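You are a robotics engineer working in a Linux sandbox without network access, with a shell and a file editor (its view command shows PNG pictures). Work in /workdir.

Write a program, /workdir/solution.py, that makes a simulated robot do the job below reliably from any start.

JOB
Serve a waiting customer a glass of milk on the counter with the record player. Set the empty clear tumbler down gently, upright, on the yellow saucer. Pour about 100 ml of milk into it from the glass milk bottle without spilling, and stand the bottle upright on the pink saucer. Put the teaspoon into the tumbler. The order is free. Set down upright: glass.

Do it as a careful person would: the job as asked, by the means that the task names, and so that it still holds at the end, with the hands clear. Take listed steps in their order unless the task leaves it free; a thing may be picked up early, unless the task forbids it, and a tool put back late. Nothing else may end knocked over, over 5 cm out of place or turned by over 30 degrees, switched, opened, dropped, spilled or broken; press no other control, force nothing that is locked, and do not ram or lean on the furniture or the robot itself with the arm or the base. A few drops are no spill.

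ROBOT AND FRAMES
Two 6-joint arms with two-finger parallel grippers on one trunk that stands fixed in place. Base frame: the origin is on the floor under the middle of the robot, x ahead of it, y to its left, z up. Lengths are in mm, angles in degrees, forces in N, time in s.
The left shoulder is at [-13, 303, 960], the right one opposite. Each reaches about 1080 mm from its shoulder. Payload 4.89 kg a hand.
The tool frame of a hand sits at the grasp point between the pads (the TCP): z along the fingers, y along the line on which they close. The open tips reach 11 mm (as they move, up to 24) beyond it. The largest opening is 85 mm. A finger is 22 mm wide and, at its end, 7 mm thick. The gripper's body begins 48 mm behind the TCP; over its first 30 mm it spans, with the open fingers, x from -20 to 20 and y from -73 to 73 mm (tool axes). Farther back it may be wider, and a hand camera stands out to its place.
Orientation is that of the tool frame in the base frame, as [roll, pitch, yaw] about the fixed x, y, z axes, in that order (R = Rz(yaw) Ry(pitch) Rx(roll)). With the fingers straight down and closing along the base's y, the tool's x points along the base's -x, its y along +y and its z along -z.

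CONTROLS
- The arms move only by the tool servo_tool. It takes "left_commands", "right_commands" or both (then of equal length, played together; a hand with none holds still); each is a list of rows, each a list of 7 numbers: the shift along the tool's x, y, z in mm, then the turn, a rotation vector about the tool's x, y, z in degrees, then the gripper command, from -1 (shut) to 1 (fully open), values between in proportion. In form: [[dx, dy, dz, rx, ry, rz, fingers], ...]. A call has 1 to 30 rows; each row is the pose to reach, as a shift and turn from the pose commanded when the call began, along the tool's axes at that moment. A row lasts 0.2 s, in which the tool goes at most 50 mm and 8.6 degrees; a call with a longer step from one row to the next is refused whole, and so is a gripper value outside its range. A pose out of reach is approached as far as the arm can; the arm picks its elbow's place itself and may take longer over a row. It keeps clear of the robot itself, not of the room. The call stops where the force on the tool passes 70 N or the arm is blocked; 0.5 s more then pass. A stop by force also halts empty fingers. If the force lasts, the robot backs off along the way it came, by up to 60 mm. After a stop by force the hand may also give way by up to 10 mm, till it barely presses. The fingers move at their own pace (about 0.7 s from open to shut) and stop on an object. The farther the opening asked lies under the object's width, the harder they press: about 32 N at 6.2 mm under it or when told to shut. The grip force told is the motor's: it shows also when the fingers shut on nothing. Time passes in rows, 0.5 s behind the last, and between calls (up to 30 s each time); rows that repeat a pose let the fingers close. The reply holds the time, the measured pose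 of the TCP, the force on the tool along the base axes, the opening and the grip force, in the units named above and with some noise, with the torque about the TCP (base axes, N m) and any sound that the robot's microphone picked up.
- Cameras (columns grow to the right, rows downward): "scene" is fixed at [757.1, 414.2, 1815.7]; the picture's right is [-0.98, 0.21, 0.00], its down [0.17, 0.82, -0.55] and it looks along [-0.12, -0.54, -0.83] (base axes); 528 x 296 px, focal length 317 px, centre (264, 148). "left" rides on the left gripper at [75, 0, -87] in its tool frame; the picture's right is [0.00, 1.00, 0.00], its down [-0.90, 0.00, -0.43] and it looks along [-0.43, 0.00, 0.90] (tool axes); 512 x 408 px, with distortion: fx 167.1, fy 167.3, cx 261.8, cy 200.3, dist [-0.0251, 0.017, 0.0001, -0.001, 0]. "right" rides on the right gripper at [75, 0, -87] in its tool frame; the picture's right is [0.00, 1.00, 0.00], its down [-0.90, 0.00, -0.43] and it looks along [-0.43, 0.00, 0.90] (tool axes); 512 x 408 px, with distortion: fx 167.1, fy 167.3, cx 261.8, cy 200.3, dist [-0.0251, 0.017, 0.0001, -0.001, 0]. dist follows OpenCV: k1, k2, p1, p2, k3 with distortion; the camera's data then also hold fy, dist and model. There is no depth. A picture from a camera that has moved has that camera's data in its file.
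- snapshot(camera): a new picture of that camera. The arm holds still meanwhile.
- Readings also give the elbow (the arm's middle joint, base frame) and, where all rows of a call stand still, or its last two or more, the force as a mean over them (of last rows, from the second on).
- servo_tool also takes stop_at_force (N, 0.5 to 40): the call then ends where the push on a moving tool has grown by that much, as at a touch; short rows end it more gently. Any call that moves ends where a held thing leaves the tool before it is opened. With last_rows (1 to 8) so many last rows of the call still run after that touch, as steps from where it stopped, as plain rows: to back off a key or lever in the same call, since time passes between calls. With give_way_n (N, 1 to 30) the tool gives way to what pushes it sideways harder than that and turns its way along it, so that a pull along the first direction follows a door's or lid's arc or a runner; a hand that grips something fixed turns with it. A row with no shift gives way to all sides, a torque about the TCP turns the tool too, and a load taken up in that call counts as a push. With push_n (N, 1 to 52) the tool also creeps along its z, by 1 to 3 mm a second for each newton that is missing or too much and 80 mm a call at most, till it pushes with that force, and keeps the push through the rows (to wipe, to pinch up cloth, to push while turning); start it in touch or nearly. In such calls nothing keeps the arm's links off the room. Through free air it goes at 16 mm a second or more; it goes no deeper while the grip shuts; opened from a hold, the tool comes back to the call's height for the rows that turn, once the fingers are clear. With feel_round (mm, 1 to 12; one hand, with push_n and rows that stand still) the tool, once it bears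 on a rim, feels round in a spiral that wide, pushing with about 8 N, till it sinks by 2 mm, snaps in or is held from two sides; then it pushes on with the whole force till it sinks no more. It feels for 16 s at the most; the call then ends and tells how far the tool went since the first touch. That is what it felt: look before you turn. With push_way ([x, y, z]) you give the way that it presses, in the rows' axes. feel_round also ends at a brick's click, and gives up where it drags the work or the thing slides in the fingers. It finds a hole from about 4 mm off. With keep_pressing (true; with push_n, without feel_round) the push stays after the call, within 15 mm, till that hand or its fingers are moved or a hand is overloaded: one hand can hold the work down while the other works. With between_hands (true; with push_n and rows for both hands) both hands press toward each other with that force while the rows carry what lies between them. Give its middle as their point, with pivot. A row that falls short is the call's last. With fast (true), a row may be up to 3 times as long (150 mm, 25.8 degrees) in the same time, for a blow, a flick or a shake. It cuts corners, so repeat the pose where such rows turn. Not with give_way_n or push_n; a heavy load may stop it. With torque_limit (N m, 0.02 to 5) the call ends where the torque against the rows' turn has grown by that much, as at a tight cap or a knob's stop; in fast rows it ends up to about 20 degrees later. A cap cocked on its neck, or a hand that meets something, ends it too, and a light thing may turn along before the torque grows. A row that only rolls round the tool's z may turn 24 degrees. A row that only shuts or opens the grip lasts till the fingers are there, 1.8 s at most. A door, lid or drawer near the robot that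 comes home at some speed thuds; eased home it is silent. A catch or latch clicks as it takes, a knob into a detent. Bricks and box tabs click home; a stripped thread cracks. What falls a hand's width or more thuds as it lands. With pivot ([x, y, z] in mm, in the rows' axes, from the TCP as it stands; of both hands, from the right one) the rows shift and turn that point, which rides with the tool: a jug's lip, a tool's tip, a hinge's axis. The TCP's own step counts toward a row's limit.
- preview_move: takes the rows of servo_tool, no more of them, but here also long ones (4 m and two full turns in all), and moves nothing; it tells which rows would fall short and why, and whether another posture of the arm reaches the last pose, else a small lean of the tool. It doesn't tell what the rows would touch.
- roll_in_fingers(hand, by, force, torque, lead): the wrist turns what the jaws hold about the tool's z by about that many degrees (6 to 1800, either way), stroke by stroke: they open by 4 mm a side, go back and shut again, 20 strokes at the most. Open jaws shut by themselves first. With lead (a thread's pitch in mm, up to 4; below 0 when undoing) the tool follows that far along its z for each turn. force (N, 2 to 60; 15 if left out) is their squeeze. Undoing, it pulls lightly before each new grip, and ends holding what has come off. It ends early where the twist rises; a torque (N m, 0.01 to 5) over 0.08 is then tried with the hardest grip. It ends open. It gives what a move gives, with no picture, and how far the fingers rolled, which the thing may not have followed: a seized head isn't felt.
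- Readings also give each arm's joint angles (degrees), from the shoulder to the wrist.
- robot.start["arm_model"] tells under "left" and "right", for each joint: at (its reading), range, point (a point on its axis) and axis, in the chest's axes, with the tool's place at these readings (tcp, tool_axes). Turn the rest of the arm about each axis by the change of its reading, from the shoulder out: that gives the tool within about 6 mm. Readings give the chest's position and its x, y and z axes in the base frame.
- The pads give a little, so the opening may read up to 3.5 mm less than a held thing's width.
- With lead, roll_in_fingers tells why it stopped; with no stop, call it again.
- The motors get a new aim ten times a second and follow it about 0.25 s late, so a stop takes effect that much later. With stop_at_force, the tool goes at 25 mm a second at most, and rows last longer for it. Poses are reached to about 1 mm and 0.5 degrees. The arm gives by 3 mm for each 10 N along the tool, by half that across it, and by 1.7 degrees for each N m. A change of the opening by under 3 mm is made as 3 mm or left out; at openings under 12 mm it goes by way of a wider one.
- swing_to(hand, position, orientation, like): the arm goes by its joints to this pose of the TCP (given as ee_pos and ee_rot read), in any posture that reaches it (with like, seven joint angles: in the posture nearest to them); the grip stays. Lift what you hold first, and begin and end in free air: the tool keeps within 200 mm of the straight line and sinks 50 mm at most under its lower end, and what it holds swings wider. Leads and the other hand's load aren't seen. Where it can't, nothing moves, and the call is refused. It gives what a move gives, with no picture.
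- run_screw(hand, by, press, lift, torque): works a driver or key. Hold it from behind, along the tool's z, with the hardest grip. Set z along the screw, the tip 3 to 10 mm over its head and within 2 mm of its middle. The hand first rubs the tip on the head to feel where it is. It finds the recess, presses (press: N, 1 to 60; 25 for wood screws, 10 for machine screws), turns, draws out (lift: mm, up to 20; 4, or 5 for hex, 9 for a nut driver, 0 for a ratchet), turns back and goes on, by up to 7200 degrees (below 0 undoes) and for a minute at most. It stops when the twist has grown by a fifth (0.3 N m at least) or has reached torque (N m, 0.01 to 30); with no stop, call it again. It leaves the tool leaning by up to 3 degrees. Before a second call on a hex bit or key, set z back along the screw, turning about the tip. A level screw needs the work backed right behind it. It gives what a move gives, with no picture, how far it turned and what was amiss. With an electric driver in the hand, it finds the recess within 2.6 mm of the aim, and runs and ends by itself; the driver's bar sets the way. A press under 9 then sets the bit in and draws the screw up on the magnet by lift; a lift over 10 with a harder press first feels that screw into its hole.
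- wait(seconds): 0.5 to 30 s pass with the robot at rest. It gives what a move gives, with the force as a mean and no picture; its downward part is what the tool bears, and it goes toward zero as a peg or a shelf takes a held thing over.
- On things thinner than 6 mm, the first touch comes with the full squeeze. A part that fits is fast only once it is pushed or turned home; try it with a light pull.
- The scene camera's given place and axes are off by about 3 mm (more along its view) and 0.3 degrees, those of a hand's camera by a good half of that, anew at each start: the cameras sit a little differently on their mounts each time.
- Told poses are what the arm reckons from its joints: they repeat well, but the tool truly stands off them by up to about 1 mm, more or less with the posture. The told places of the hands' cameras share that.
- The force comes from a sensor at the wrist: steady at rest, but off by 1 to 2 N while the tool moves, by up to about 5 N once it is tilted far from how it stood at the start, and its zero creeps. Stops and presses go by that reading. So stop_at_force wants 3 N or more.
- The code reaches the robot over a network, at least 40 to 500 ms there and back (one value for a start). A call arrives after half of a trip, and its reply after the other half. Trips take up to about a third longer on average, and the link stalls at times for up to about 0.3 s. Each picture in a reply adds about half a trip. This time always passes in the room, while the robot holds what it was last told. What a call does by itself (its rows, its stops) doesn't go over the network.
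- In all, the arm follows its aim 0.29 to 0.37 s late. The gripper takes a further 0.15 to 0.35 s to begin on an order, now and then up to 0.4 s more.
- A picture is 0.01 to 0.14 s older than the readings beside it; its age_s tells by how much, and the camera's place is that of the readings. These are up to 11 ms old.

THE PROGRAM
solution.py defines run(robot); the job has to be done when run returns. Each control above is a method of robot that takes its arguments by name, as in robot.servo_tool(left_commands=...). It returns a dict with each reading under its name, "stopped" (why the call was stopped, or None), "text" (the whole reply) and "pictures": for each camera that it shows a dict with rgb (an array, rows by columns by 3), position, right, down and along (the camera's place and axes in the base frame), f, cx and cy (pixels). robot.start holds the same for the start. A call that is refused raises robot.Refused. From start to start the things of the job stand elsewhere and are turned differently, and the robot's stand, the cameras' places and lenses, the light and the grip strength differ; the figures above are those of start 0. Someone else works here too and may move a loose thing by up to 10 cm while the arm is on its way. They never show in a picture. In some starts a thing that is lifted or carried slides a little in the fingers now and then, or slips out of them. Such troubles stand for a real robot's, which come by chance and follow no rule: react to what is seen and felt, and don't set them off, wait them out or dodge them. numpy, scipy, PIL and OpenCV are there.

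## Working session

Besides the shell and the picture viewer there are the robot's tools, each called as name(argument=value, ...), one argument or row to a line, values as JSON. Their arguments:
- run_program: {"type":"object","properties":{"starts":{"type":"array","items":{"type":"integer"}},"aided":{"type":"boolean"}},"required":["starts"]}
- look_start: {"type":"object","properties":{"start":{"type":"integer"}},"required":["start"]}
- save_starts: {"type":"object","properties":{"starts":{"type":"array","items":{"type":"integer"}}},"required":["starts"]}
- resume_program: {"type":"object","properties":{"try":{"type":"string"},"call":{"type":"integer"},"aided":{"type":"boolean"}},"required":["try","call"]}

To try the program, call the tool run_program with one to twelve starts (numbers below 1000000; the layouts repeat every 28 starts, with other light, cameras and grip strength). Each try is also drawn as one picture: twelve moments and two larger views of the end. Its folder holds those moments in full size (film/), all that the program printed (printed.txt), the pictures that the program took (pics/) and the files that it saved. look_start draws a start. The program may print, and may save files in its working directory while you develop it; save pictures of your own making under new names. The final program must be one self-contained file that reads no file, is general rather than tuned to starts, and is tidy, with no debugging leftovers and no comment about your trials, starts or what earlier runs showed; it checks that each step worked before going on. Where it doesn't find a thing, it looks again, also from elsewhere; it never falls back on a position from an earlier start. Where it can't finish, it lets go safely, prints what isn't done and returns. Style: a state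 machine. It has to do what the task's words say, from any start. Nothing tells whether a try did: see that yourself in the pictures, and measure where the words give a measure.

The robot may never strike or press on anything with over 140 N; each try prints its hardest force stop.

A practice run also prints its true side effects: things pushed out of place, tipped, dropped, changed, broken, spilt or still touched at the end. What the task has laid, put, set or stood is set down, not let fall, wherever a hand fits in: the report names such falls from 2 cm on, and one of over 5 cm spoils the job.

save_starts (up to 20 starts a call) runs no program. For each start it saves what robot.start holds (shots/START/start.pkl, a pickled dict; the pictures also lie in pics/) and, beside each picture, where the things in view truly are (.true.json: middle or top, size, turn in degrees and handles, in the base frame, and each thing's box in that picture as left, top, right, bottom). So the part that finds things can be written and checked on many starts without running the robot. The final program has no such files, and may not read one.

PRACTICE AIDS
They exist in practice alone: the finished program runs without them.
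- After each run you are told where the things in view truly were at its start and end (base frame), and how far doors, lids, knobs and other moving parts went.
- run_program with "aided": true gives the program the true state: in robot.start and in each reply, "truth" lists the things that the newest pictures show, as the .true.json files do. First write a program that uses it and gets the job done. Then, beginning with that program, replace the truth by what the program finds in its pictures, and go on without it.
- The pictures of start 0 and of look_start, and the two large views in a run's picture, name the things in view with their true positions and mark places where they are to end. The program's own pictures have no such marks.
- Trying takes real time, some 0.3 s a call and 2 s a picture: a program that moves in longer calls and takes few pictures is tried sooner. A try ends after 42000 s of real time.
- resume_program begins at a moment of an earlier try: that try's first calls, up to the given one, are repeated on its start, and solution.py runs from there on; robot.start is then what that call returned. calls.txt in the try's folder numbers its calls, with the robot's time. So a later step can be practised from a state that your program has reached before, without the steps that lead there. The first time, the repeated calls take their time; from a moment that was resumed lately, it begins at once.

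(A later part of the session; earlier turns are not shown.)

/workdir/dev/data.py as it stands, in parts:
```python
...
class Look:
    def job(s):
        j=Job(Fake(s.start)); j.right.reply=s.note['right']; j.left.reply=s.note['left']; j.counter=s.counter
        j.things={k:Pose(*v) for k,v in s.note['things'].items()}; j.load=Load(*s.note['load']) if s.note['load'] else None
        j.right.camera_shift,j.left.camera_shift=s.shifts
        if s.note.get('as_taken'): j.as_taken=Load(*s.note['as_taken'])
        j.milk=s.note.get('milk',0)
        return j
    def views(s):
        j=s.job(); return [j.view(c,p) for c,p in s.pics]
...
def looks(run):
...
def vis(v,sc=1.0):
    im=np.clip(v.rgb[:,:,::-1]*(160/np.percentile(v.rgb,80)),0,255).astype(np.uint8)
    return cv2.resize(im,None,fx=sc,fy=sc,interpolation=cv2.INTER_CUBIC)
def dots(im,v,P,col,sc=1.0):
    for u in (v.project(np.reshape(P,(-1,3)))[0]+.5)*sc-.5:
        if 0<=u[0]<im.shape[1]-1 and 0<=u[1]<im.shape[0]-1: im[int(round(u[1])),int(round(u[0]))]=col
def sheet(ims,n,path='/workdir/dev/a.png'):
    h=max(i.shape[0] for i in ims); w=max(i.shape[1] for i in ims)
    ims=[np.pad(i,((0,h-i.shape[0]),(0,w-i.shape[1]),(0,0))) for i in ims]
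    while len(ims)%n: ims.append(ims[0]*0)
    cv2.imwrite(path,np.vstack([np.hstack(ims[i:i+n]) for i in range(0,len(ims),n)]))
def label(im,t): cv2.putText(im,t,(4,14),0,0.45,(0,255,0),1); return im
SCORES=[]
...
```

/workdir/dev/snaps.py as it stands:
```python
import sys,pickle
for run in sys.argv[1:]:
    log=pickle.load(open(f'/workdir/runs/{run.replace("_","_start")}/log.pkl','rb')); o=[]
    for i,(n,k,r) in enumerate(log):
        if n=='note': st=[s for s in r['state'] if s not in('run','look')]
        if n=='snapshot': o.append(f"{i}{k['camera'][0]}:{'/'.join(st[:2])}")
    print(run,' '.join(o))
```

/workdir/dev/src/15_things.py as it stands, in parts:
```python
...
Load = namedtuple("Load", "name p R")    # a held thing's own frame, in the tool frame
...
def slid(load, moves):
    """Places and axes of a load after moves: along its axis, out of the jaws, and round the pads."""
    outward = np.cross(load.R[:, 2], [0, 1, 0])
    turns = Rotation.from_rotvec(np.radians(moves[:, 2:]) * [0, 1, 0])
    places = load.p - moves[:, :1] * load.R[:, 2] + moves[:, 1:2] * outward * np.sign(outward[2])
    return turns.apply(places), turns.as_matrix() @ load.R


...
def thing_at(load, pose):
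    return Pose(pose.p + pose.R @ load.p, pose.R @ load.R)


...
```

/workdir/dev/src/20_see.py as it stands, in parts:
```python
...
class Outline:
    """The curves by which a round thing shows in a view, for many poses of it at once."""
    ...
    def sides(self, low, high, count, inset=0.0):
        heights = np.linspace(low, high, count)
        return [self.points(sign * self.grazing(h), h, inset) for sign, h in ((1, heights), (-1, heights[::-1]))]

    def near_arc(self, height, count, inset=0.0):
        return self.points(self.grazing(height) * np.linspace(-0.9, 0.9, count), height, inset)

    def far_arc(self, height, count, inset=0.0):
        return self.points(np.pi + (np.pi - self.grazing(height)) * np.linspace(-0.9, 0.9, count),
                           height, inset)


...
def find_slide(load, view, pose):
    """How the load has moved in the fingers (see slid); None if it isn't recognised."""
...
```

```bash
cd /workdir/dev; export OMP_NUM_THREADS=1 OPENBLAS_NUM_THREADS=1
cat > t_hb.py <<'E'
from data import *
np.set_printoptions(precision=1,suppress=True,linewidth=220)
ims=[]
for a in sys.argv[1:]:
    run,i=a.split(':'); l=[l for l in looks(run) if l.i==int(i)][0]; j=l.job(); v=l.views()[0]; P=j.right.pose
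    m=find_slide(j.as_taken,v,P); p,R=slid(j.as_taken,m[None]); th=thing_at(Load('bottle',p[0],R[0]),P); print(a,m,SCORES[-1])
    sc=2; im=vis(v,sc); raw=im.copy(); sh=Outline('bottle',v,th.p[None],th.R[:,2])
    for c in (*sh.sides(5,174,60),sh.near_arc(176,40),sh.far_arc(176,40),sh.near_arc(0,40),sh.far_arc(5,40)): dots(im,v,c,(0,0,255),sc)
    ims+=[label(raw[60:700,300:750].copy(),a),im[60:700,300:750]]
sheet(ims,4)
E
python snaps.py 010_5 | tr ' ' '\n' | grep bottle | tr '\n' ' '; python t_hb.py 010_5:113 010_5:118 011_12:56 011_22:136
```

```text
53r:take/take_bottle 94r:take/take_bottle 113r:put_on/place_bottle 114l:put_on/place_bottle 115s:put_on/place_bottle 118r:put_on/place_bottle 119l:put_on/place_bottle 120s:put_on/place_bottle 127r:put_on/place_bottle 128l:put_on/place_bottle 129s:put_on/place_bottle 010_5:113 [8.5 0.4 5.5] 0.7836758489490324
010_5:118 [8.6 1.  6.1] 0.8767120278884075
011_12:56 [-1.5  1.2  0.3] 0.8259877818990422
011_22:136 [0.1 0.5 2.5] 1.0369282453188349
```

View /workdir/dev/a.png

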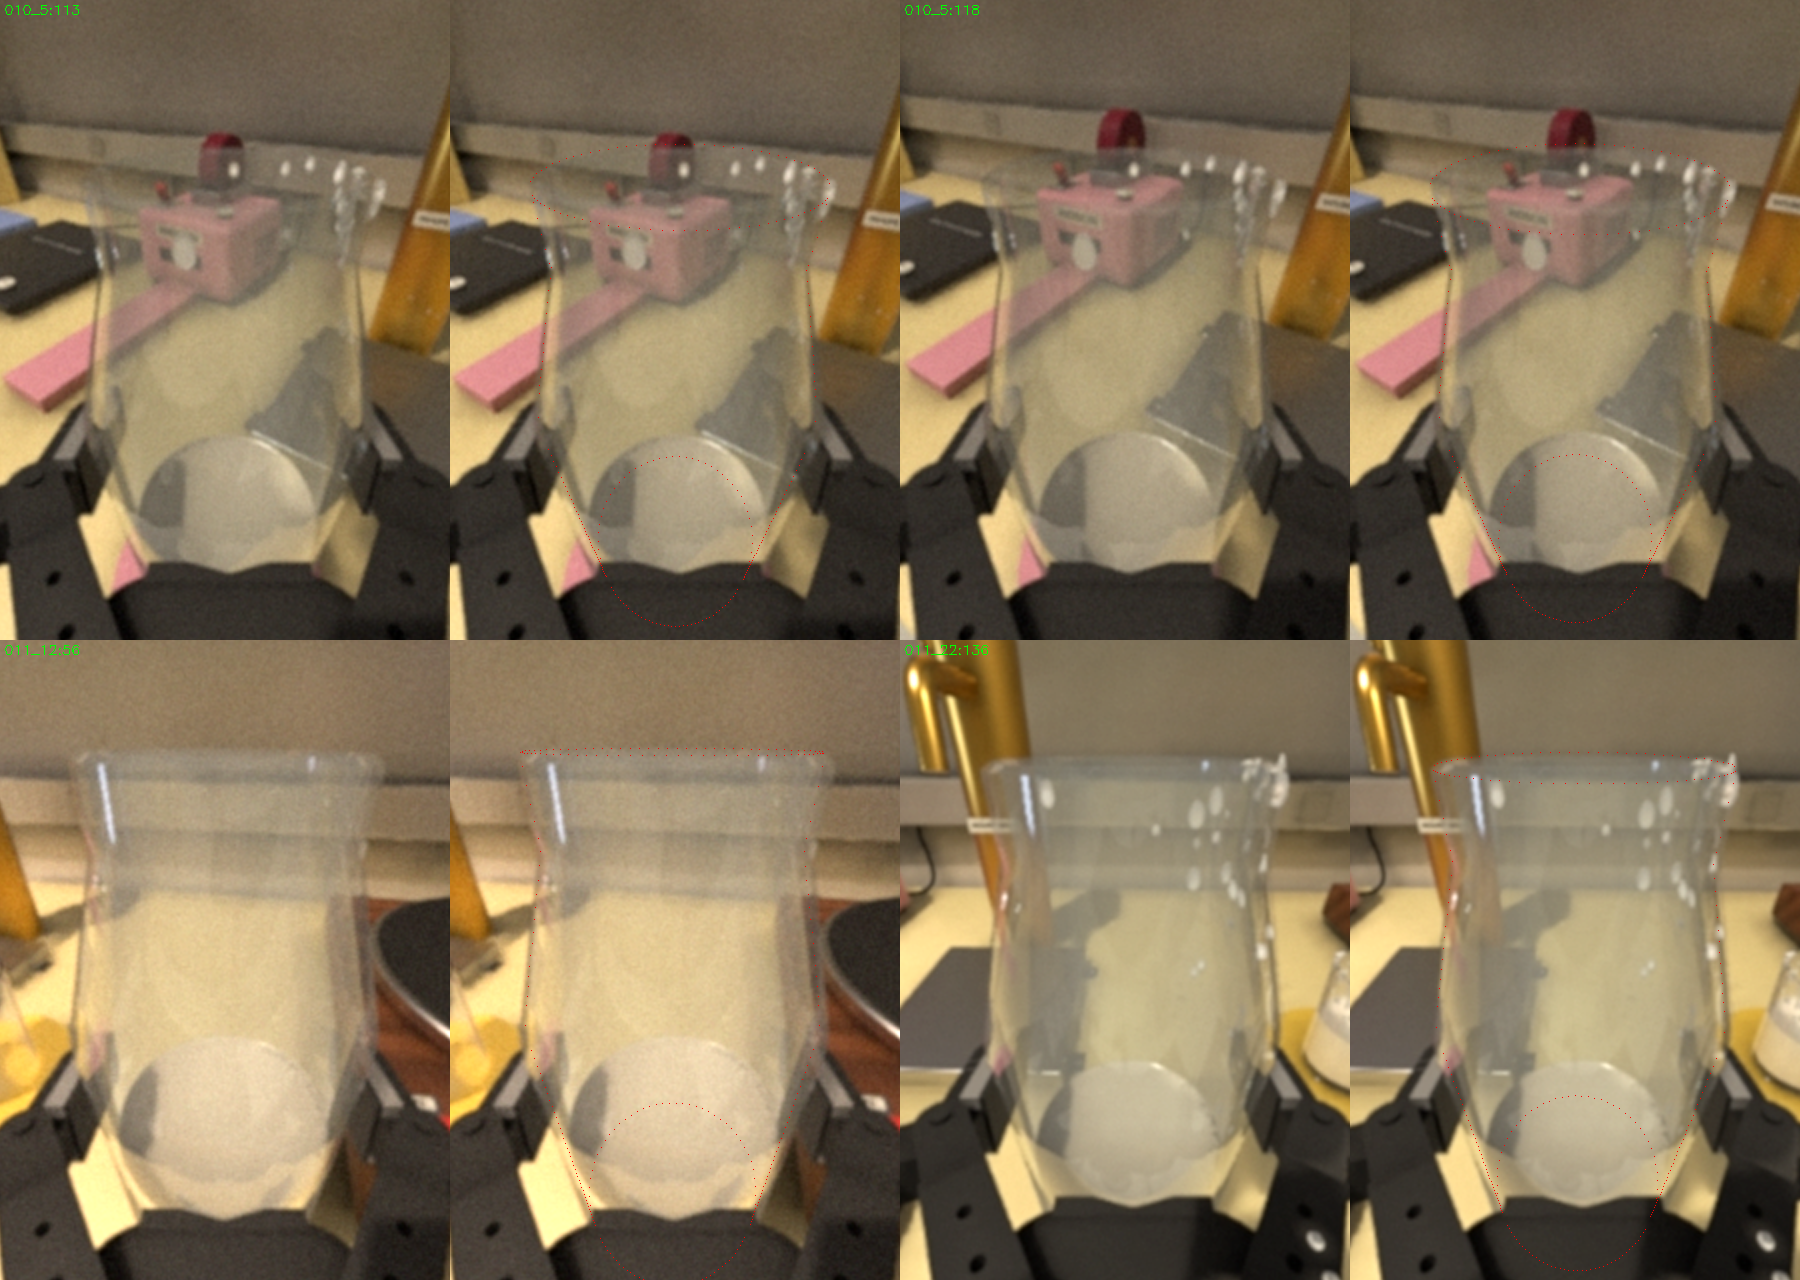

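```bash
cd /workdir/dev; wc -l src/*.py; cat src/10_core.py src/15_things.py
```

```text
  501 src/10_core.py
  103 src/15_things.py
  221 src/20_see.py
  302 src/30_plan.py
   76 src/40_drive.py
  466 src/50_job.py
 1669 total
"""Serve a glass of milk: tumbler to the yellow saucer, pour, bottle to the pink saucer, spoon in.

Lengths are in mm, angles in degrees, forces in N. The right arm does the work and the
left one lends its camera. The job is a state machine; see Job at the end of the file.
"""
from collections import namedtuple
from functools import wraps
from itertools import islice

import cv2
import numpy as np
from scipy.spatial.transform import Rotation

UP = np.array([0.0, 0.0, 1.0])
TOP = 900.0                      # height of the counter top


# ---------------------------------------------------------------- geometry

Pose = namedtuple("Pose", "p R")


def unit(v):
    v = np.asarray(v, float)
    return v / np.linalg.norm(v, axis=-1, keepdims=True)


def turn(axis, degrees):
    return Rotation.from_rotvec(unit(axis) * np.radians(degrees)).as_matrix()


def tipping(a, b):
    """The least turn that takes the unit vector a to b."""
    return turn(np.cross(a, b) + 1e-9, np.degrees(np.arccos(np.clip(np.dot(a, b), -1, 1))))


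def heading(degrees):
    return turn(UP, degrees)[:, 0]


def bearing(v):
    return float(np.degrees(np.arctan2(v[1], v[0])))


def at(xy, z):
    return np.array([xy[0], xy[1], z], float)


def apart(a, b):
    """Distance seen from above."""
    return float(np.hypot(a[0] - b[0], a[1] - b[1]))


def aim(yaw, pitch, roll=0.0):
    """Tool axes with the fingers along yaw and pitched down; at roll 0 the camera hangs below."""
    return turn(UP, yaw) @ turn([0, 1, 0], 90 + pitch) @ turn(UP, roll)


def shifted(pose, by):
    return Pose(pose.p + by, pose.R)


def backed(pose, by):
    """The pose drawn back along the fingers."""
    return Pose(pose.p - by * pose.R[:, 2], pose.R)


def between(a, b, step, swing):
    """Poses after a up to b, at most step mm and swing degrees from one another."""
    spin = Rotation.from_matrix(a.R.T @ b.R).as_rotvec()
    count = max(1, np.linalg.norm(b.p - a.p) / step, np.degrees(np.linalg.norm(spin)) / swing)
    shares = np.linspace(0, 1, int(np.ceil(count)) + 1)[1:]
    turns = Rotation.from_rotvec(shares[:, None] * spin).as_matrix()
    return [Pose(a.p + (b.p - a.p) * s, a.R @ R) for s, R in zip(shares, turns)]


def along(stops, step, swing):
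    return [pose for a, b in zip(stops, stops[1:]) for pose in between(a, b, step, swing)]


def ring(radius, count):
    angles = np.arange(count) * 2 * np.pi / count
    return radius * np.stack([np.cos(angles), np.sin(angles), np.zeros(count)], -1)


def grid(xs, ys, z):
    x, y = np.meshgrid(xs, ys, indexing="ij")
    return np.stack([x, y, np.full(x.shape, float(z))], -1)


def chain(start, end, radius, count):
    """Balls (x, y, z, radius) in a row."""
    return np.column_stack([np.linspace(start, end, count), np.full(count, float(radius))])


def free_lengths(eye, rays, balls):
    """How far each ray from a point runs before it passes through a ball."""
    offsets = balls[:, :3] - eye
    ahead = rays @ offsets.T
    hit = (ahead > 0) & ((offsets ** 2).sum(1) - ahead ** 2 < balls[:, 3] ** 2)
    return np.where(hit, ahead, 1e4).min(1)


def carry(balls, p, R):
    """Balls given in a frame, placed at one or many poses of that frame."""
    centres = np.einsum("...ij,kj->...ki", R, balls[:, :3]) + np.asarray(p)[..., None, :]
    radii = np.broadcast_to(balls[:, 3:], centres.shape[:-1] + (1,))
    return np.concatenate([centres, radii], -1)


# ---------------------------------------------------------------- the arms

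SHOULDER = {"right": np.array([60.0, -420.0, 960.0]), "left": np.array([60.0, 420.0, 960.0])}
INWARD = {"right": 1.0, "left": -1.0}
UPPER_ARM, FOREARM, WRIST_ASIDE, WRIST_LINK, TOOL = 425.0, 392.2, 133.8, 100.0, 242.1
JOINT_RANGES = np.array([[-168, 168], [-93, 110], [6, 160], [-63, 270], [-168, 168], [-172, 172]])
WRIST_UNDER, WRIST_OVER = 1, -1  # the two postures: which side of a level hand the wrist is on
FULL_OPENING = 85.0
CAMERA, CAMERA_AXIS = np.array([75.0, 0.0, -87.0]), unit([-0.43, 0.0, 0.9])     # in the tool frame


def solve_arm(hand, p, R, posture):
    """Joint angles for tool poses, whether the arm reaches them, and balls around its links."""
    side, base, z = INWARD[hand], SHOULDER[hand], R[..., 2]
    wrist = p - TOOL * z - base
    pan = np.arctan2(wrist[..., 1], wrist[..., 0]) - np.arcsin(np.clip(
        side * WRIST_ASIDE / np.hypot(wrist[..., 0], wrist[..., 1]), -1, 1))
    out = np.stack([np.cos(pan), np.sin(pan), np.zeros_like(pan)], -1)
    inward = side * np.cross(UP, out)

    def lean(angle):
        return np.sin(angle)[..., None] * out + np.cos(angle)[..., None] * UP

    def dot(a, b):
        return (a * b).sum(-1)

    bend = posture * np.arccos(np.clip(dot(inward, z), -1, 1))
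    link_angle = np.arctan2(posture * dot(z, out), posture * z[..., 2]) - np.pi / 2
    link = lean(link_angle)
    knee = wrist - WRIST_LINK * link
    far, high = dot(knee, out), knee[..., 2]
    elbow = np.arccos(np.clip((far ** 2 + high ** 2 - UPPER_ARM ** 2 - FOREARM ** 2)
                              / (2 * UPPER_ARM * FOREARM), -1, 1))
    lift = np.arctan2(far, high) - np.arctan2(FOREARM * np.sin(elbow),
                                              UPPER_ARM + FOREARM * np.cos(elbow))
    roll = side * np.arctan2(dot(np.cross(-link, R[..., 0]), z), dot(-link, R[..., 0]))
    joints = np.degrees(np.stack([side * pan, lift, elbow, lift + elbow - link_angle + np.pi / 2,
                                  bend, roll], -1))
    joints[..., 3] = (joints[..., 3] + 76) % 360 - 76
    reached = ((joints > JOINT_RANGES[:, 0]) & (joints < JOINT_RANGES[:, 1])).all(-1)
    reached &= np.abs(np.sin(bend)) > 0.35

    upper, lower = UPPER_ARM * lean(lift), FOREARM * lean(lift + elbow)
    parts = [(upper * s + 138 * inward, 60) for s in (0.4, 0.6, 0.8, 1.0)]
    parts += [(upper + s * inward, 64) for s in (0, 70)]
    parts += [(upper + lower * s + 7 * inward, 44) for s in np.linspace(0.15, 1, 9)]
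    parts += [(upper + lower + s * inward, 44) for s in (-25, 45, 90)]
    parts += [(knee + s * link, 44) for s in (-30, 10, 55)]
    balls = np.stack([np.concatenate([base + centre, np.full(pan.shape + (1,), float(radius))], -1)
                      for centre, radius in parts], -2)
    return joints, reached, balls


def finger_tips(opening):
    """How far the finger tips reach beyond the TCP; they advance on their links as they shut."""
    return np.sqrt(57.2 ** 2 - (opening / 2 - 5.5) ** 2) - 32.7


def hand_balls(opening):
    """Balls around the gripper, in the tool frame; the camera's two come last."""
    half, tip = opening / 2, finger_tips(opening)
    parts = [chain([0, 0, -282], [0, 0, -128], 42, 6), chain([0, -22, -100], [0, 22, -100], 26, 3),
             chain([0, -22, -68], [0, 22, -68], 20, 3), chain([-42, -8, -105], [-42, 8, -105], 20, 2)]
    for s in (-1, 1):
        parts += [chain([0, s * (42 + half / 5), tip - 92], [0, s * (half + 16), tip - 66], 16, 2),
                  chain([0, s * 28, -62], [0, s * (half + 6), tip - 48], 19, 2)]
        for x in (-6, 6):
            parts += [chain([x, s * (half + 23), tip - 52], [x, s * (half + 8), tip - 35], 9, 3),
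                      chain([x, s * (half + 3.5), tip - 24], [x, s * (half + 3.5), tip - 5], 5.5, 3)]
    return np.vstack(parts + [[[55, 0, -116, 12], [83, 0, -104, 23]]])


# ---------------------------------------------------------------- pictures

DIRECTIONS = 12


class View:
    """A picture with its camera, and how far each pixel sees before a known blocker."""

    def __init__(self, picture, blockers):
        self.rgb = np.asarray(picture["rgb"], np.float32)
        self.eye = np.array(picture["position"], float)
        self.axes = np.array([picture["right"], picture["down"], picture["along"]], float)
        self.focal = np.array([picture["f"], picture.get("fy", picture["f"])], float)
        self.centre = np.array([picture["cx"], picture["cy"]], float) - 0.5
        self.dist = np.array(picture.get("dist", np.zeros(5)), float)
        self.free = self.sight(blockers)
        self.cache = {}

    def rays(self, pixels):
        flat = ((np.reshape(pixels, (-1, 1, 2)) - self.centre) / self.focal).astype(float)
        flat = cv2.undistortPoints(flat, np.eye(3), self.dist)[:, 0]
        return unit(np.column_stack([flat, np.ones(len(flat))]) @ self.axes)

    def sight(self, blockers):
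        rows, columns = self.rgb.shape[:2]
        pixels = grid(np.arange(1.5, columns, 4), np.arange(1.5, rows, 4), 0)[..., :2]
        free = free_lengths(self.eye, self.rays(pixels), blockers).reshape(pixels.shape[:2])
        free = cv2.erode(free.T.astype(np.float32), np.ones((3, 3)))
        return cv2.resize(free, (columns, rows), interpolation=cv2.INTER_NEAREST)

    def project(self, points):
        """The pixels at which points appear, and which of the points are in plain sight."""
        x, y, z = np.tensordot(self.axes, points - self.eye, (1, -1)).astype(np.float32)
        distance, z = np.sqrt(x * x + y * y + z * z), np.maximum(z, 1e-3)
        x, y = np.clip(x / z, -3, 3), np.clip(y / z, -3, 3)
        k1, k2, p1, p2, k3, fx, fy, cx, cy = map(float, [*self.dist, *self.focal, *self.centre])
        r = x * x + y * y
        gain = 1 + r * (k1 + r * (k2 + r * k3)) + 2 * (p1 * y + p2 * x)
        pixels = np.stack([(x * gain + p2 * r) * fx + cx, (y * gain + p1 * r) * fy + cy], -1)
        return pixels, distance < sample(self.free, pixels, cv2.INTER_NEAREST)

    def read(self, image, points):
        """The image's values where the points appear, and which of them are in plain sight."""
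        pixels, visible = self.project(points)
        return sample(image, pixels), visible


def per_view(function):
    """Work out an image derived from a view only once."""
    @wraps(function)
    def cached(view):
        if function not in view.cache:
            view.cache[function] = function(view)
        return view.cache[function]
    return cached


def sample(image, pixels, way=cv2.INTER_LINEAR):
    flat = np.reshape(pixels, (-1, 2)).astype(np.float32)
    padded = np.pad(flat, ((0, -len(flat) % 1024), (0, 0))).reshape(-1, 1024, 2)
    values = cv2.remap(image, padded, None, way).reshape((-1,) + image.shape[2:])
    return values[:len(flat)].reshape(np.shape(pixels)[:-1] + image.shape[2:])


def blur(image, sigma):
    return cv2.GaussianBlur(image, (0, 0), sigma)


@per_view
def line_maps(view):
    """For each direction across a line, how much each pixel looks like lying on such a line."""
    shade = np.log(view.rgb.mean(2) + 25)
    x, y = np.meshgrid(np.arange(-6, 7), np.arange(-6, 7))
    maps = []
    for angle in np.arange(DIRECTIONS) * np.pi / DIRECTIONS:
        across = (x * np.cos(angle) + y * np.sin(angle)) / 1.1
        bell = np.exp(-across ** 2 / 2 - (y * np.cos(angle) - x * np.sin(angle)) ** 2 / 10)
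        ridge = bell * (across ** 2 - (bell * across ** 2).sum() / bell.sum())
        strength = np.hypot(*(cv2.filter2D(shade, -1, kernel / bell.sum())
                              for kernel in (ridge, 0.7 * bell * across)))
        maps.append(strength / (strength + 0.01 + blur(strength, 2.5)))
    clutter = blur(np.mean(maps, 0), 3)
    return np.vstack([line - clutter for line in maps])


@per_view
def blueness(view):
    """Shade hardly changes this. Glass, milk, steel and pink are bluer than the counter."""
    return np.log(blur(view.rgb, 0.9) + 12) @ np.float32([-0.6, -0.4, 1])


def slope_of(image):
    """The way in which an image's values grow, at about unit length on a clear edge."""
    slope = np.dstack(np.gradient(image)[::-1])
    size = np.linalg.norm(slope, axis=-1)
    return slope / (size + 0.004 + blur(size, 2.5))[..., None]


@per_view
def blue_slope(view):
    return slope_of(blueness(view))


@per_view
def milk_slope(view):
    """Milk is both bluer and brighter than what shows through the glass around it."""
    smooth = blur(cv2.medianBlur(view.rgb, 5), 0.8)
    return (slope_of(np.log(smooth + 12) @ np.float32([-0.5, 0, 1])) + blue_slope(view)) / 2


def trace(view, curves):
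    """The pixels of curves, the directions to their left, and which pixels are in sight."""
    pixels, visible = view.project(curves)
    steps = np.gradient(pixels, axis=1)
    return pixels, steps[..., ::-1] * [1, -1] / (np.linalg.norm(steps, axis=-1)[..., None] + 1e-6), visible


def lines(view, curves):
    """How well a line in the picture follows each curve."""
    pixels, across, visible = trace(view, curves)
    direction = np.round(np.arctan2(across[..., 1], across[..., 0]) / np.pi * DIRECTIONS) % DIRECTIONS
    pixels[..., 1] += direction * len(view.rgb)
    return (sample(line_maps(view), pixels) * visible).mean(1)


def bluer(view, curves):
    """How surely the picture is bluer to the left of each curve than to its right."""
    pixels, across, visible = trace(view, curves)
    return ((sample(blue_slope(view), pixels) * across).sum(-1) * visible).mean(1)


def climb(score, start, steps, rounds=4):
    """The nearby best of a score that rates many parameter sets at once; also that score."""
    stencil = (np.array(list(np.ndindex((3,) * len(start)))) - 1) * steps
    best = np.array(start, float)
    for scale in 0.5 ** np.arange(rounds):
        for _ in range(4):
            scores = score(best + scale * stencil)
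            best = best + scale * stencil[scores.argmax()]
            if scores.argmax() == len(stencil) // 2:
                break
    return best, scores.max()


def best_of(score, candidates, steps, tries=4):
    """Climb from the best few candidates that lie well apart; the best result and its score."""
    scores = np.concatenate([score(part) for part in np.array_split(candidates, len(candidates) // 4000 + 1)])
    results = []
    for _ in range(tries):
        start = candidates[scores.argmax()]
        results.append(climb(score, start, steps))
        scores[(np.abs(candidates - start) <= 4 * np.array(steps)).all(1)] = -np.inf
    return max(results, key=lambda result: result[1])


def combinations(*values):
    return np.stack(np.meshgrid(*values, indexing="ij"), -1).reshape(-1, len(values))


# Edges of the open gripper that its camera sees against a lighter ground: from, to, and outward.
GRIPPER_EDGES = np.array([[[7, 42.6, 9.9], [-7, 42.6, 9.9], [0, -1, 0]],
                          [[-10.4, 42.6, 5], [-10.4, 42.6, -21], [0, -1, 0]],
                          [[8.7, 43.6, 9.9], [8.7, 45.6, 9.9], [0, 0, 1]],
                          [[8.3, 9, -48], [8.3, 14, -48], [0, 0, 0.7]],
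                          [[17, 31.5, -47], [17, 21, -60], [0, -0.6, 0]]])


def camera_shift(view, pose):
    """How far a hand camera sits from its told place, in the tool frame, going by the open fingers."""
    shade = blur(np.log(view.rgb.mean(2) + 15), 0.8)
    edges = np.vstack([GRIPPER_EDGES, GRIPPER_EDGES * [1, -1, 1]])
    points = np.linspace(edges[:, 0], edges[:, 1], 10)

    def contrast(shifts):
        outside, inside = (view.read(shade, pose.p + (points + side * edges[:, 2] - shifts[:, None, None])
                                     @ pose.R.T)[0] for side in (1, -1))
        return np.clip(outside - inside, -0.2, 2).mean((1, 2)) - 0.001 * (shifts ** 2).sum(1)

    return best_of(contrast, combinations(*[np.arange(-6, 6.1, 1)] * 3), [0.5] * 3)[0]


# ---------------------------------------------------------------- the counter

# The counter's own frame: x from its front edge to the wall, y to the left of the tap's middle.
DEPTH, RIGHT_END = 615.0, -905.0
PLAYER = [140, 490, -830, -410, TOP, 961]            # boxes: from and to in x, y and z
TRAY = [195, 375, -80, 80, TOP, 921]
FIXED_BOXES = np.array([
    PLAYER,
    [145, 182, -450, -420, TOP, 990],                # power switch
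    [115, 490, -830, -705, TOP, 1035],               # tone arm and speed dial
    [190, 378, -95, 95, TOP, 923],                   # drip tray with its feet
    [272, 415, -12, 12, 1095, 1168],                 # spout
    [350, DEPTH, 185, 350, TOP, 1080],               # ribbon machine
    [80, DEPTH, 225, 2000, TOP, 965],                # its table, and the things beyond
    [DEPTH - 25, 2000, -2000, 2000, 0, 3000],        # back wall with its rail
    [-150, 2000, -2000, RIGHT_END + 90, 1030, 1400],  # towel rail
    [-250, 2000, -2000, RIGHT_END, 0, 3000],         # side wall
    [335, 2000, -2000, 2000, 1355, 3000],            # shelf
], float)
FIXED_POSTS = np.array([                             # upright cylinders: x, y, radius, from and to in z
    [320, -580, 152, TOP, 977],                      # platter
    [415, 0, 38, TOP, 1202],                         # tap
    [325, 0, 16, 1150, 1300],                        # its handle
], float)
SLAB = np.array([[0, DEPTH, RIGHT_END, 2000, 0, TOP]], float)


def within(points, box, margin=0.0):
    x, y = points[..., 0], points[..., 1]
    return ((x > box[0] - margin) & (x < box[1] + margin)
            & (y > box[2] - margin) & (y < box[3] + margin))


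def box_gaps(balls, boxes):
    middles, halves = (boxes[:, ::2] + boxes[:, 1::2]) / 2, (boxes[:, 1::2] - boxes[:, ::2]) / 2
    over = np.abs(balls[..., None, :3] - middles) - halves
    gaps = np.linalg.norm(np.maximum(over, 0), axis=-1) + np.minimum(over.max(-1), 0)
    return gaps.min(-1) - balls[..., 3]


def post_gaps(balls, posts):
    aside = np.linalg.norm(balls[..., None, :2] - posts[:, :2], axis=-1) - posts[:, 2]
    over = np.maximum(balls[..., None, 2] - posts[:, 4], posts[:, 3] - balls[..., None, 2])
    gaps = np.hypot(np.maximum(aside, 0), np.maximum(over, 0)) + np.minimum(np.maximum(aside, over), 0)
    return gaps.min(-1) - balls[..., 3]


class Counter:
    """Where the counter stands in the base frame."""

    def __init__(self, x, y, yaw):
        self.origin, self.yaw, self.R = np.array([x, y, 0.0]), yaw, turn(UP, yaw)

    def to_base(self, points):
        return np.asarray(points, float) @ self.R.T + self.origin

    def to_own(self, points):
        return (np.asarray(points, float) - self.origin) @ self.R

    def gaps(self, balls):
        """Room between each ball and the furniture."""
        own = np.concatenate([self.to_own(balls[..., :3]), balls[..., 3:]], -1)
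        return np.minimum(box_gaps(own, np.vstack([FIXED_BOXES, SLAB])), post_gaps(own, FIXED_POSTS))

    def bare(self, points, margin):
        """Which points lie over free counter top, a margin from all that is fixed on it."""
        own = self.to_own(points)
        balls = np.concatenate([own[..., :2], np.broadcast_to([TOP + 5, 0], own[..., :2].shape)], -1)
        room = np.minimum(box_gaps(balls, FIXED_BOXES), post_gaps(balls, FIXED_POSTS))
        return (room > margin) & (own[..., 0] > margin)

    def blockers(self):
        """Balls that stand for the tap in pictures."""
        return carry(np.vstack([chain([415, 0, 930], [415, 0, 1175], 42, 9),
                                chain([325, 0, 1160], [325, 0, 1290], 15, 8),
                                chain([285, 0, 1105], [290, 0, 1150], 14, 3),
                                chain([300, 0, 1152], [380, 0, 1152], 14, 5)]), self.origin, self.R)


@per_view
def yellowness(view):
    """+1 where the picture has the counter's yellow, -1 where it is as grey as most of the room."""
    lit = blueness(view)[view.rgb.mean(2) > 0.5 * view.rgb.mean()]
    yellow, grey = np.percentile(lit, [8, 70])
    return np.clip(4 - 8 * (blueness(view) - yellow) / (grey - yellow), -1, 1).astype(np.float32)


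def counter_pattern(step):
    """Levels of points on and about the counter, each with +1 (yellow), -1 (not so) or 0."""
    xs, ys = np.arange(-80 + step / 2, 540, step), np.arange(-800 + step / 2, 200, step)
    flat = grid(xs, ys, TOP)
    front = within(flat, [0, 80, -800, 200]) * 1.0 - within(flat, [-80, 0, -800, 200])
    beside = within(flat, [80, 540, -370, -80]) * 0.5 + within(flat, [195, 375, 80, 160]) * 0.5
    return [(flat, front + beside), (grid(xs, ys, TRAY[5]), within(flat, TRAY) * -1.5),
            (grid(xs, ys, PLAYER[5]), within(flat, PLAYER) * -0.5)]


def find_counter(views):
    """The counter's place, from its front edge, the record player and the drip tray; or None."""
    def seen(points):
        readings = [view.read(yellowness(view), points) for view in views]
        total = sum(np.where(visible, value, 0) for value, visible in readings)
        return (total / np.maximum(sum(visible for _, visible in readings), 1)).astype(np.float32)

    step, best = 20.0, (-np.inf,)
    pattern = counter_pattern(step)
    xs, ys = np.arange(200, 1500, step), np.arange(-1500, 1000, step)
    for yaw in np.arange(-90, 90.1, 3):
        R = turn(UP, yaw)
        fit = sum(cv2.matchTemplate(seen(grid(xs, ys, points[0, 0, 2]) @ R.T),
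                                    weights.astype(np.float32), cv2.TM_CCORR)
                  for points, weights in pattern)
        i, j = np.unravel_index(fit.argmax(), fit.shape)
        origin = R @ at([xs[i], ys[j]] - pattern[0][0][0, 0, :2], 0)
        best = max(best, (fit[i, j], origin[0], origin[1], yaw))
    if best[0] < 0.5 * sum(np.abs(weights).sum() for _, weights in pattern):
        return None
    return refine_counter(views, Counter(*best[1:]), 24, 3)


def refine_counter(views, counter, reach, swing):
    """The counter's place more exactly, from the edges of its front, the tray and the record player."""
    middle = np.array([200.0, -300.0, 0.0])
    tray = [[191, -77, 914], [369, -77, 914], [369, 79, 914], [191, 79, 914], [191, -77, 914]]
    curves = [np.linspace(a, b, 12)[1:-1] for a, b in zip(tray, tray[1:])]
    curves += [np.linspace([4, -800, 882], [4, 400, 882], 40), ring(149.5, 40) + [319.5, -581, 972],
               np.linspace([160, -410.5, 917], [470, -410.5, 917], 20)]

    def score(moves):
        turns = Rotation.from_rotvec(-np.radians(moves[:, 2:]) * UP).as_matrix()
        placed = [counter.to_base((curve - middle) @ turns + middle + (moves * [1, 1, 0])[:, None])
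                  for curve in curves]
        return sum(bluer(view, curve) * np.sqrt(curve.shape[1]) for view in views for curve in placed)

    offsets = np.linspace(-reach, reach, 13)
    (x, y, yaw), _ = best_of(score, combinations(offsets, offsets, np.linspace(-swing, swing, 9)),
                             [reach / 12, reach / 12, swing / 8])
    return Counter(*counter.to_base(middle + [x, y, 0] - turn(UP, yaw) @ middle)[:2], counter.yaw + yaw)


# ---------------------------------------------------------------- the things

# A thing is a Pose. Standing things have their origin under their axis; the spoon has it
# at the tip of the bowl, with z along the handle.
GLASS_HEIGHT, BOTTLE_HEIGHT, SPOON_LENGTH = 90.5, 176.0, 140.0
PROFILES = {"glass": [(0, 30.8), (GLASS_HEIGHT, 35.8)],              # (height, outer radius)
            "bottle": [(0, 40.0), (119.5, 40.0), (160, 27.2), (BOTTLE_HEIGHT, 27.2)]}
FLOORS = {"glass": 6.0, "bottle": 5.0}
WALLS = {"glass": 2.0, "bottle": 2.5}
SAUCERS = ("yellow saucer", "pink saucer")
SAUCER_WELL, SAUCER_RADIUS, SAUCER_HEIGHT = 35.0, 60.0, 14.0
PROFILES.update(dict.fromkeys(SAUCERS, [(0, SAUCER_WELL), (SAUCER_HEIGHT, SAUCER_RADIUS)]))
SEATS = {"glass": 5.0, "bottle": 7.0}    # how high a foot stands in a saucer
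HOLDBACK_ML = 25.0                       # milk flows only while it stands a little over the lip

Load = namedtuple("Load", "name p R")    # a held thing's own frame, in the tool frame


def radius_of(name, heights):
    return np.interp(heights, *zip(*PROFILES[name]))


def standing(foot, axis=UP):
    return Pose(np.array(foot, float), tipping(UP, axis))


def lying(middle, yaw):
    """A spoon on the counter, its handle pointing along yaw."""
    return Pose(at(middle, TOP + 6) - SPOON_LENGTH / 2 * heading(yaw), aim(yaw, 0))


def middle_of(spoon):
    return spoon.p + SPOON_LENGTH / 2 * spoon.R[:, 2]


def resting(name, places, things):
    """Feet and axes of a round thing at some places; partly on a saucer's rim, it leans."""
    feet, axes = np.column_stack([places, np.full(len(places), TOP)]), np.tile(UP, (len(places), 1))
    for saucer in (things[other] for other in SAUCERS if other in things and name not in SAUCERS):
        radius, seat, rim = radius_of(name, 0), SEATS[name], SAUCER_HEIGHT
        offsets = (feet - saucer.p) * [1, 1, 0] + 1e-6
        distances = np.linalg.norm(offsets, axis=1)
        knots = [5, *(SAUCER_RADIUS + np.array([-radius, -1, 1, radius - 2, radius]))]
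        feet[:, 2] += np.interp(distances, knots, [seat, (seat + rim) / 2, rim, rim, rim / 2, 0])
        leans = np.interp(distances, knots, [0, (seat - rim) / 2, seat - rim, rim, rim / 2, 0]) / radius
        axes += leans[:, None] * unit(offsets)
    return feet, unit(axes)


def holding(name, thing, pose):
    return Load(name, pose.R.T @ (thing.p - pose.p), pose.R.T @ thing.R)


def centred(load):
    """The load as it sits once the shutting fingers have drawn its axis between them."""
    axis = unit(load.R[:, 2] * [1, 0, 1])
    reach = -load.p @ load.R[:, 2]
    return Load(load.name, (load.p + reach * load.R[:, 2]) * [1, 0, 1] - reach * axis,
                tipping(load.R[:, 2], axis) @ load.R)


def slid(load, moves):
    """Places and axes of a load after moves: along its axis, out of the jaws, and round the pads."""
    outward = np.cross(load.R[:, 2], [0, 1, 0])
    turns = Rotation.from_rotvec(np.radians(moves[:, 2:]) * [0, 1, 0])
    places = load.p - moves[:, :1] * load.R[:, 2] + moves[:, 1:2] * outward * np.sign(outward[2])
    return turns.apply(places), turns.as_matrix() @ load.R


def tool_for(load, thing):
    """The tool pose that puts the held thing at a given pose."""
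    R = thing.R @ load.R.T
    return Pose(thing.p - R @ load.p, R)


def thing_at(load, pose):
    return Pose(pose.p + pose.R @ load.p, pose.R @ load.R)


def ml_up_to(name, levels):
    radii = radius_of(name, (levels + FLOORS[name]) / 2) - WALLS[name]
    return np.pi * radii ** 2 * (levels - FLOORS[name]) / 1000


def level_of(name, ml):
    levels = np.arange(FLOORS[name], PROFILES[name][1][0])
    return np.interp(ml, ml_up_to(name, levels), levels)


def kept_at(tilt):
    """How many ml stay in the bottle when it is tipped by so many degrees."""
    heights = np.arange(FLOORS["bottle"] + 0.5, BOTTLE_HEIGHT)
    radii = radius_of("bottle", heights) - WALLS["bottle"]
    surface = np.clip((radii[-1] - (BOTTLE_HEIGHT - heights) / np.tan(np.radians(tilt))) / radii, -1, 1)
    areas = (np.arccos(surface) - surface * np.sqrt(1 - surface ** 2)) * radii ** 2
    return areas.sum() / 1000 + HOLDBACK_ML


def tilt_keeping(ml):
    tilts = np.arange(99.0, 40, -1)
    return float(np.interp(ml, [kept_at(tilt) for tilt in tilts], tilts))
```

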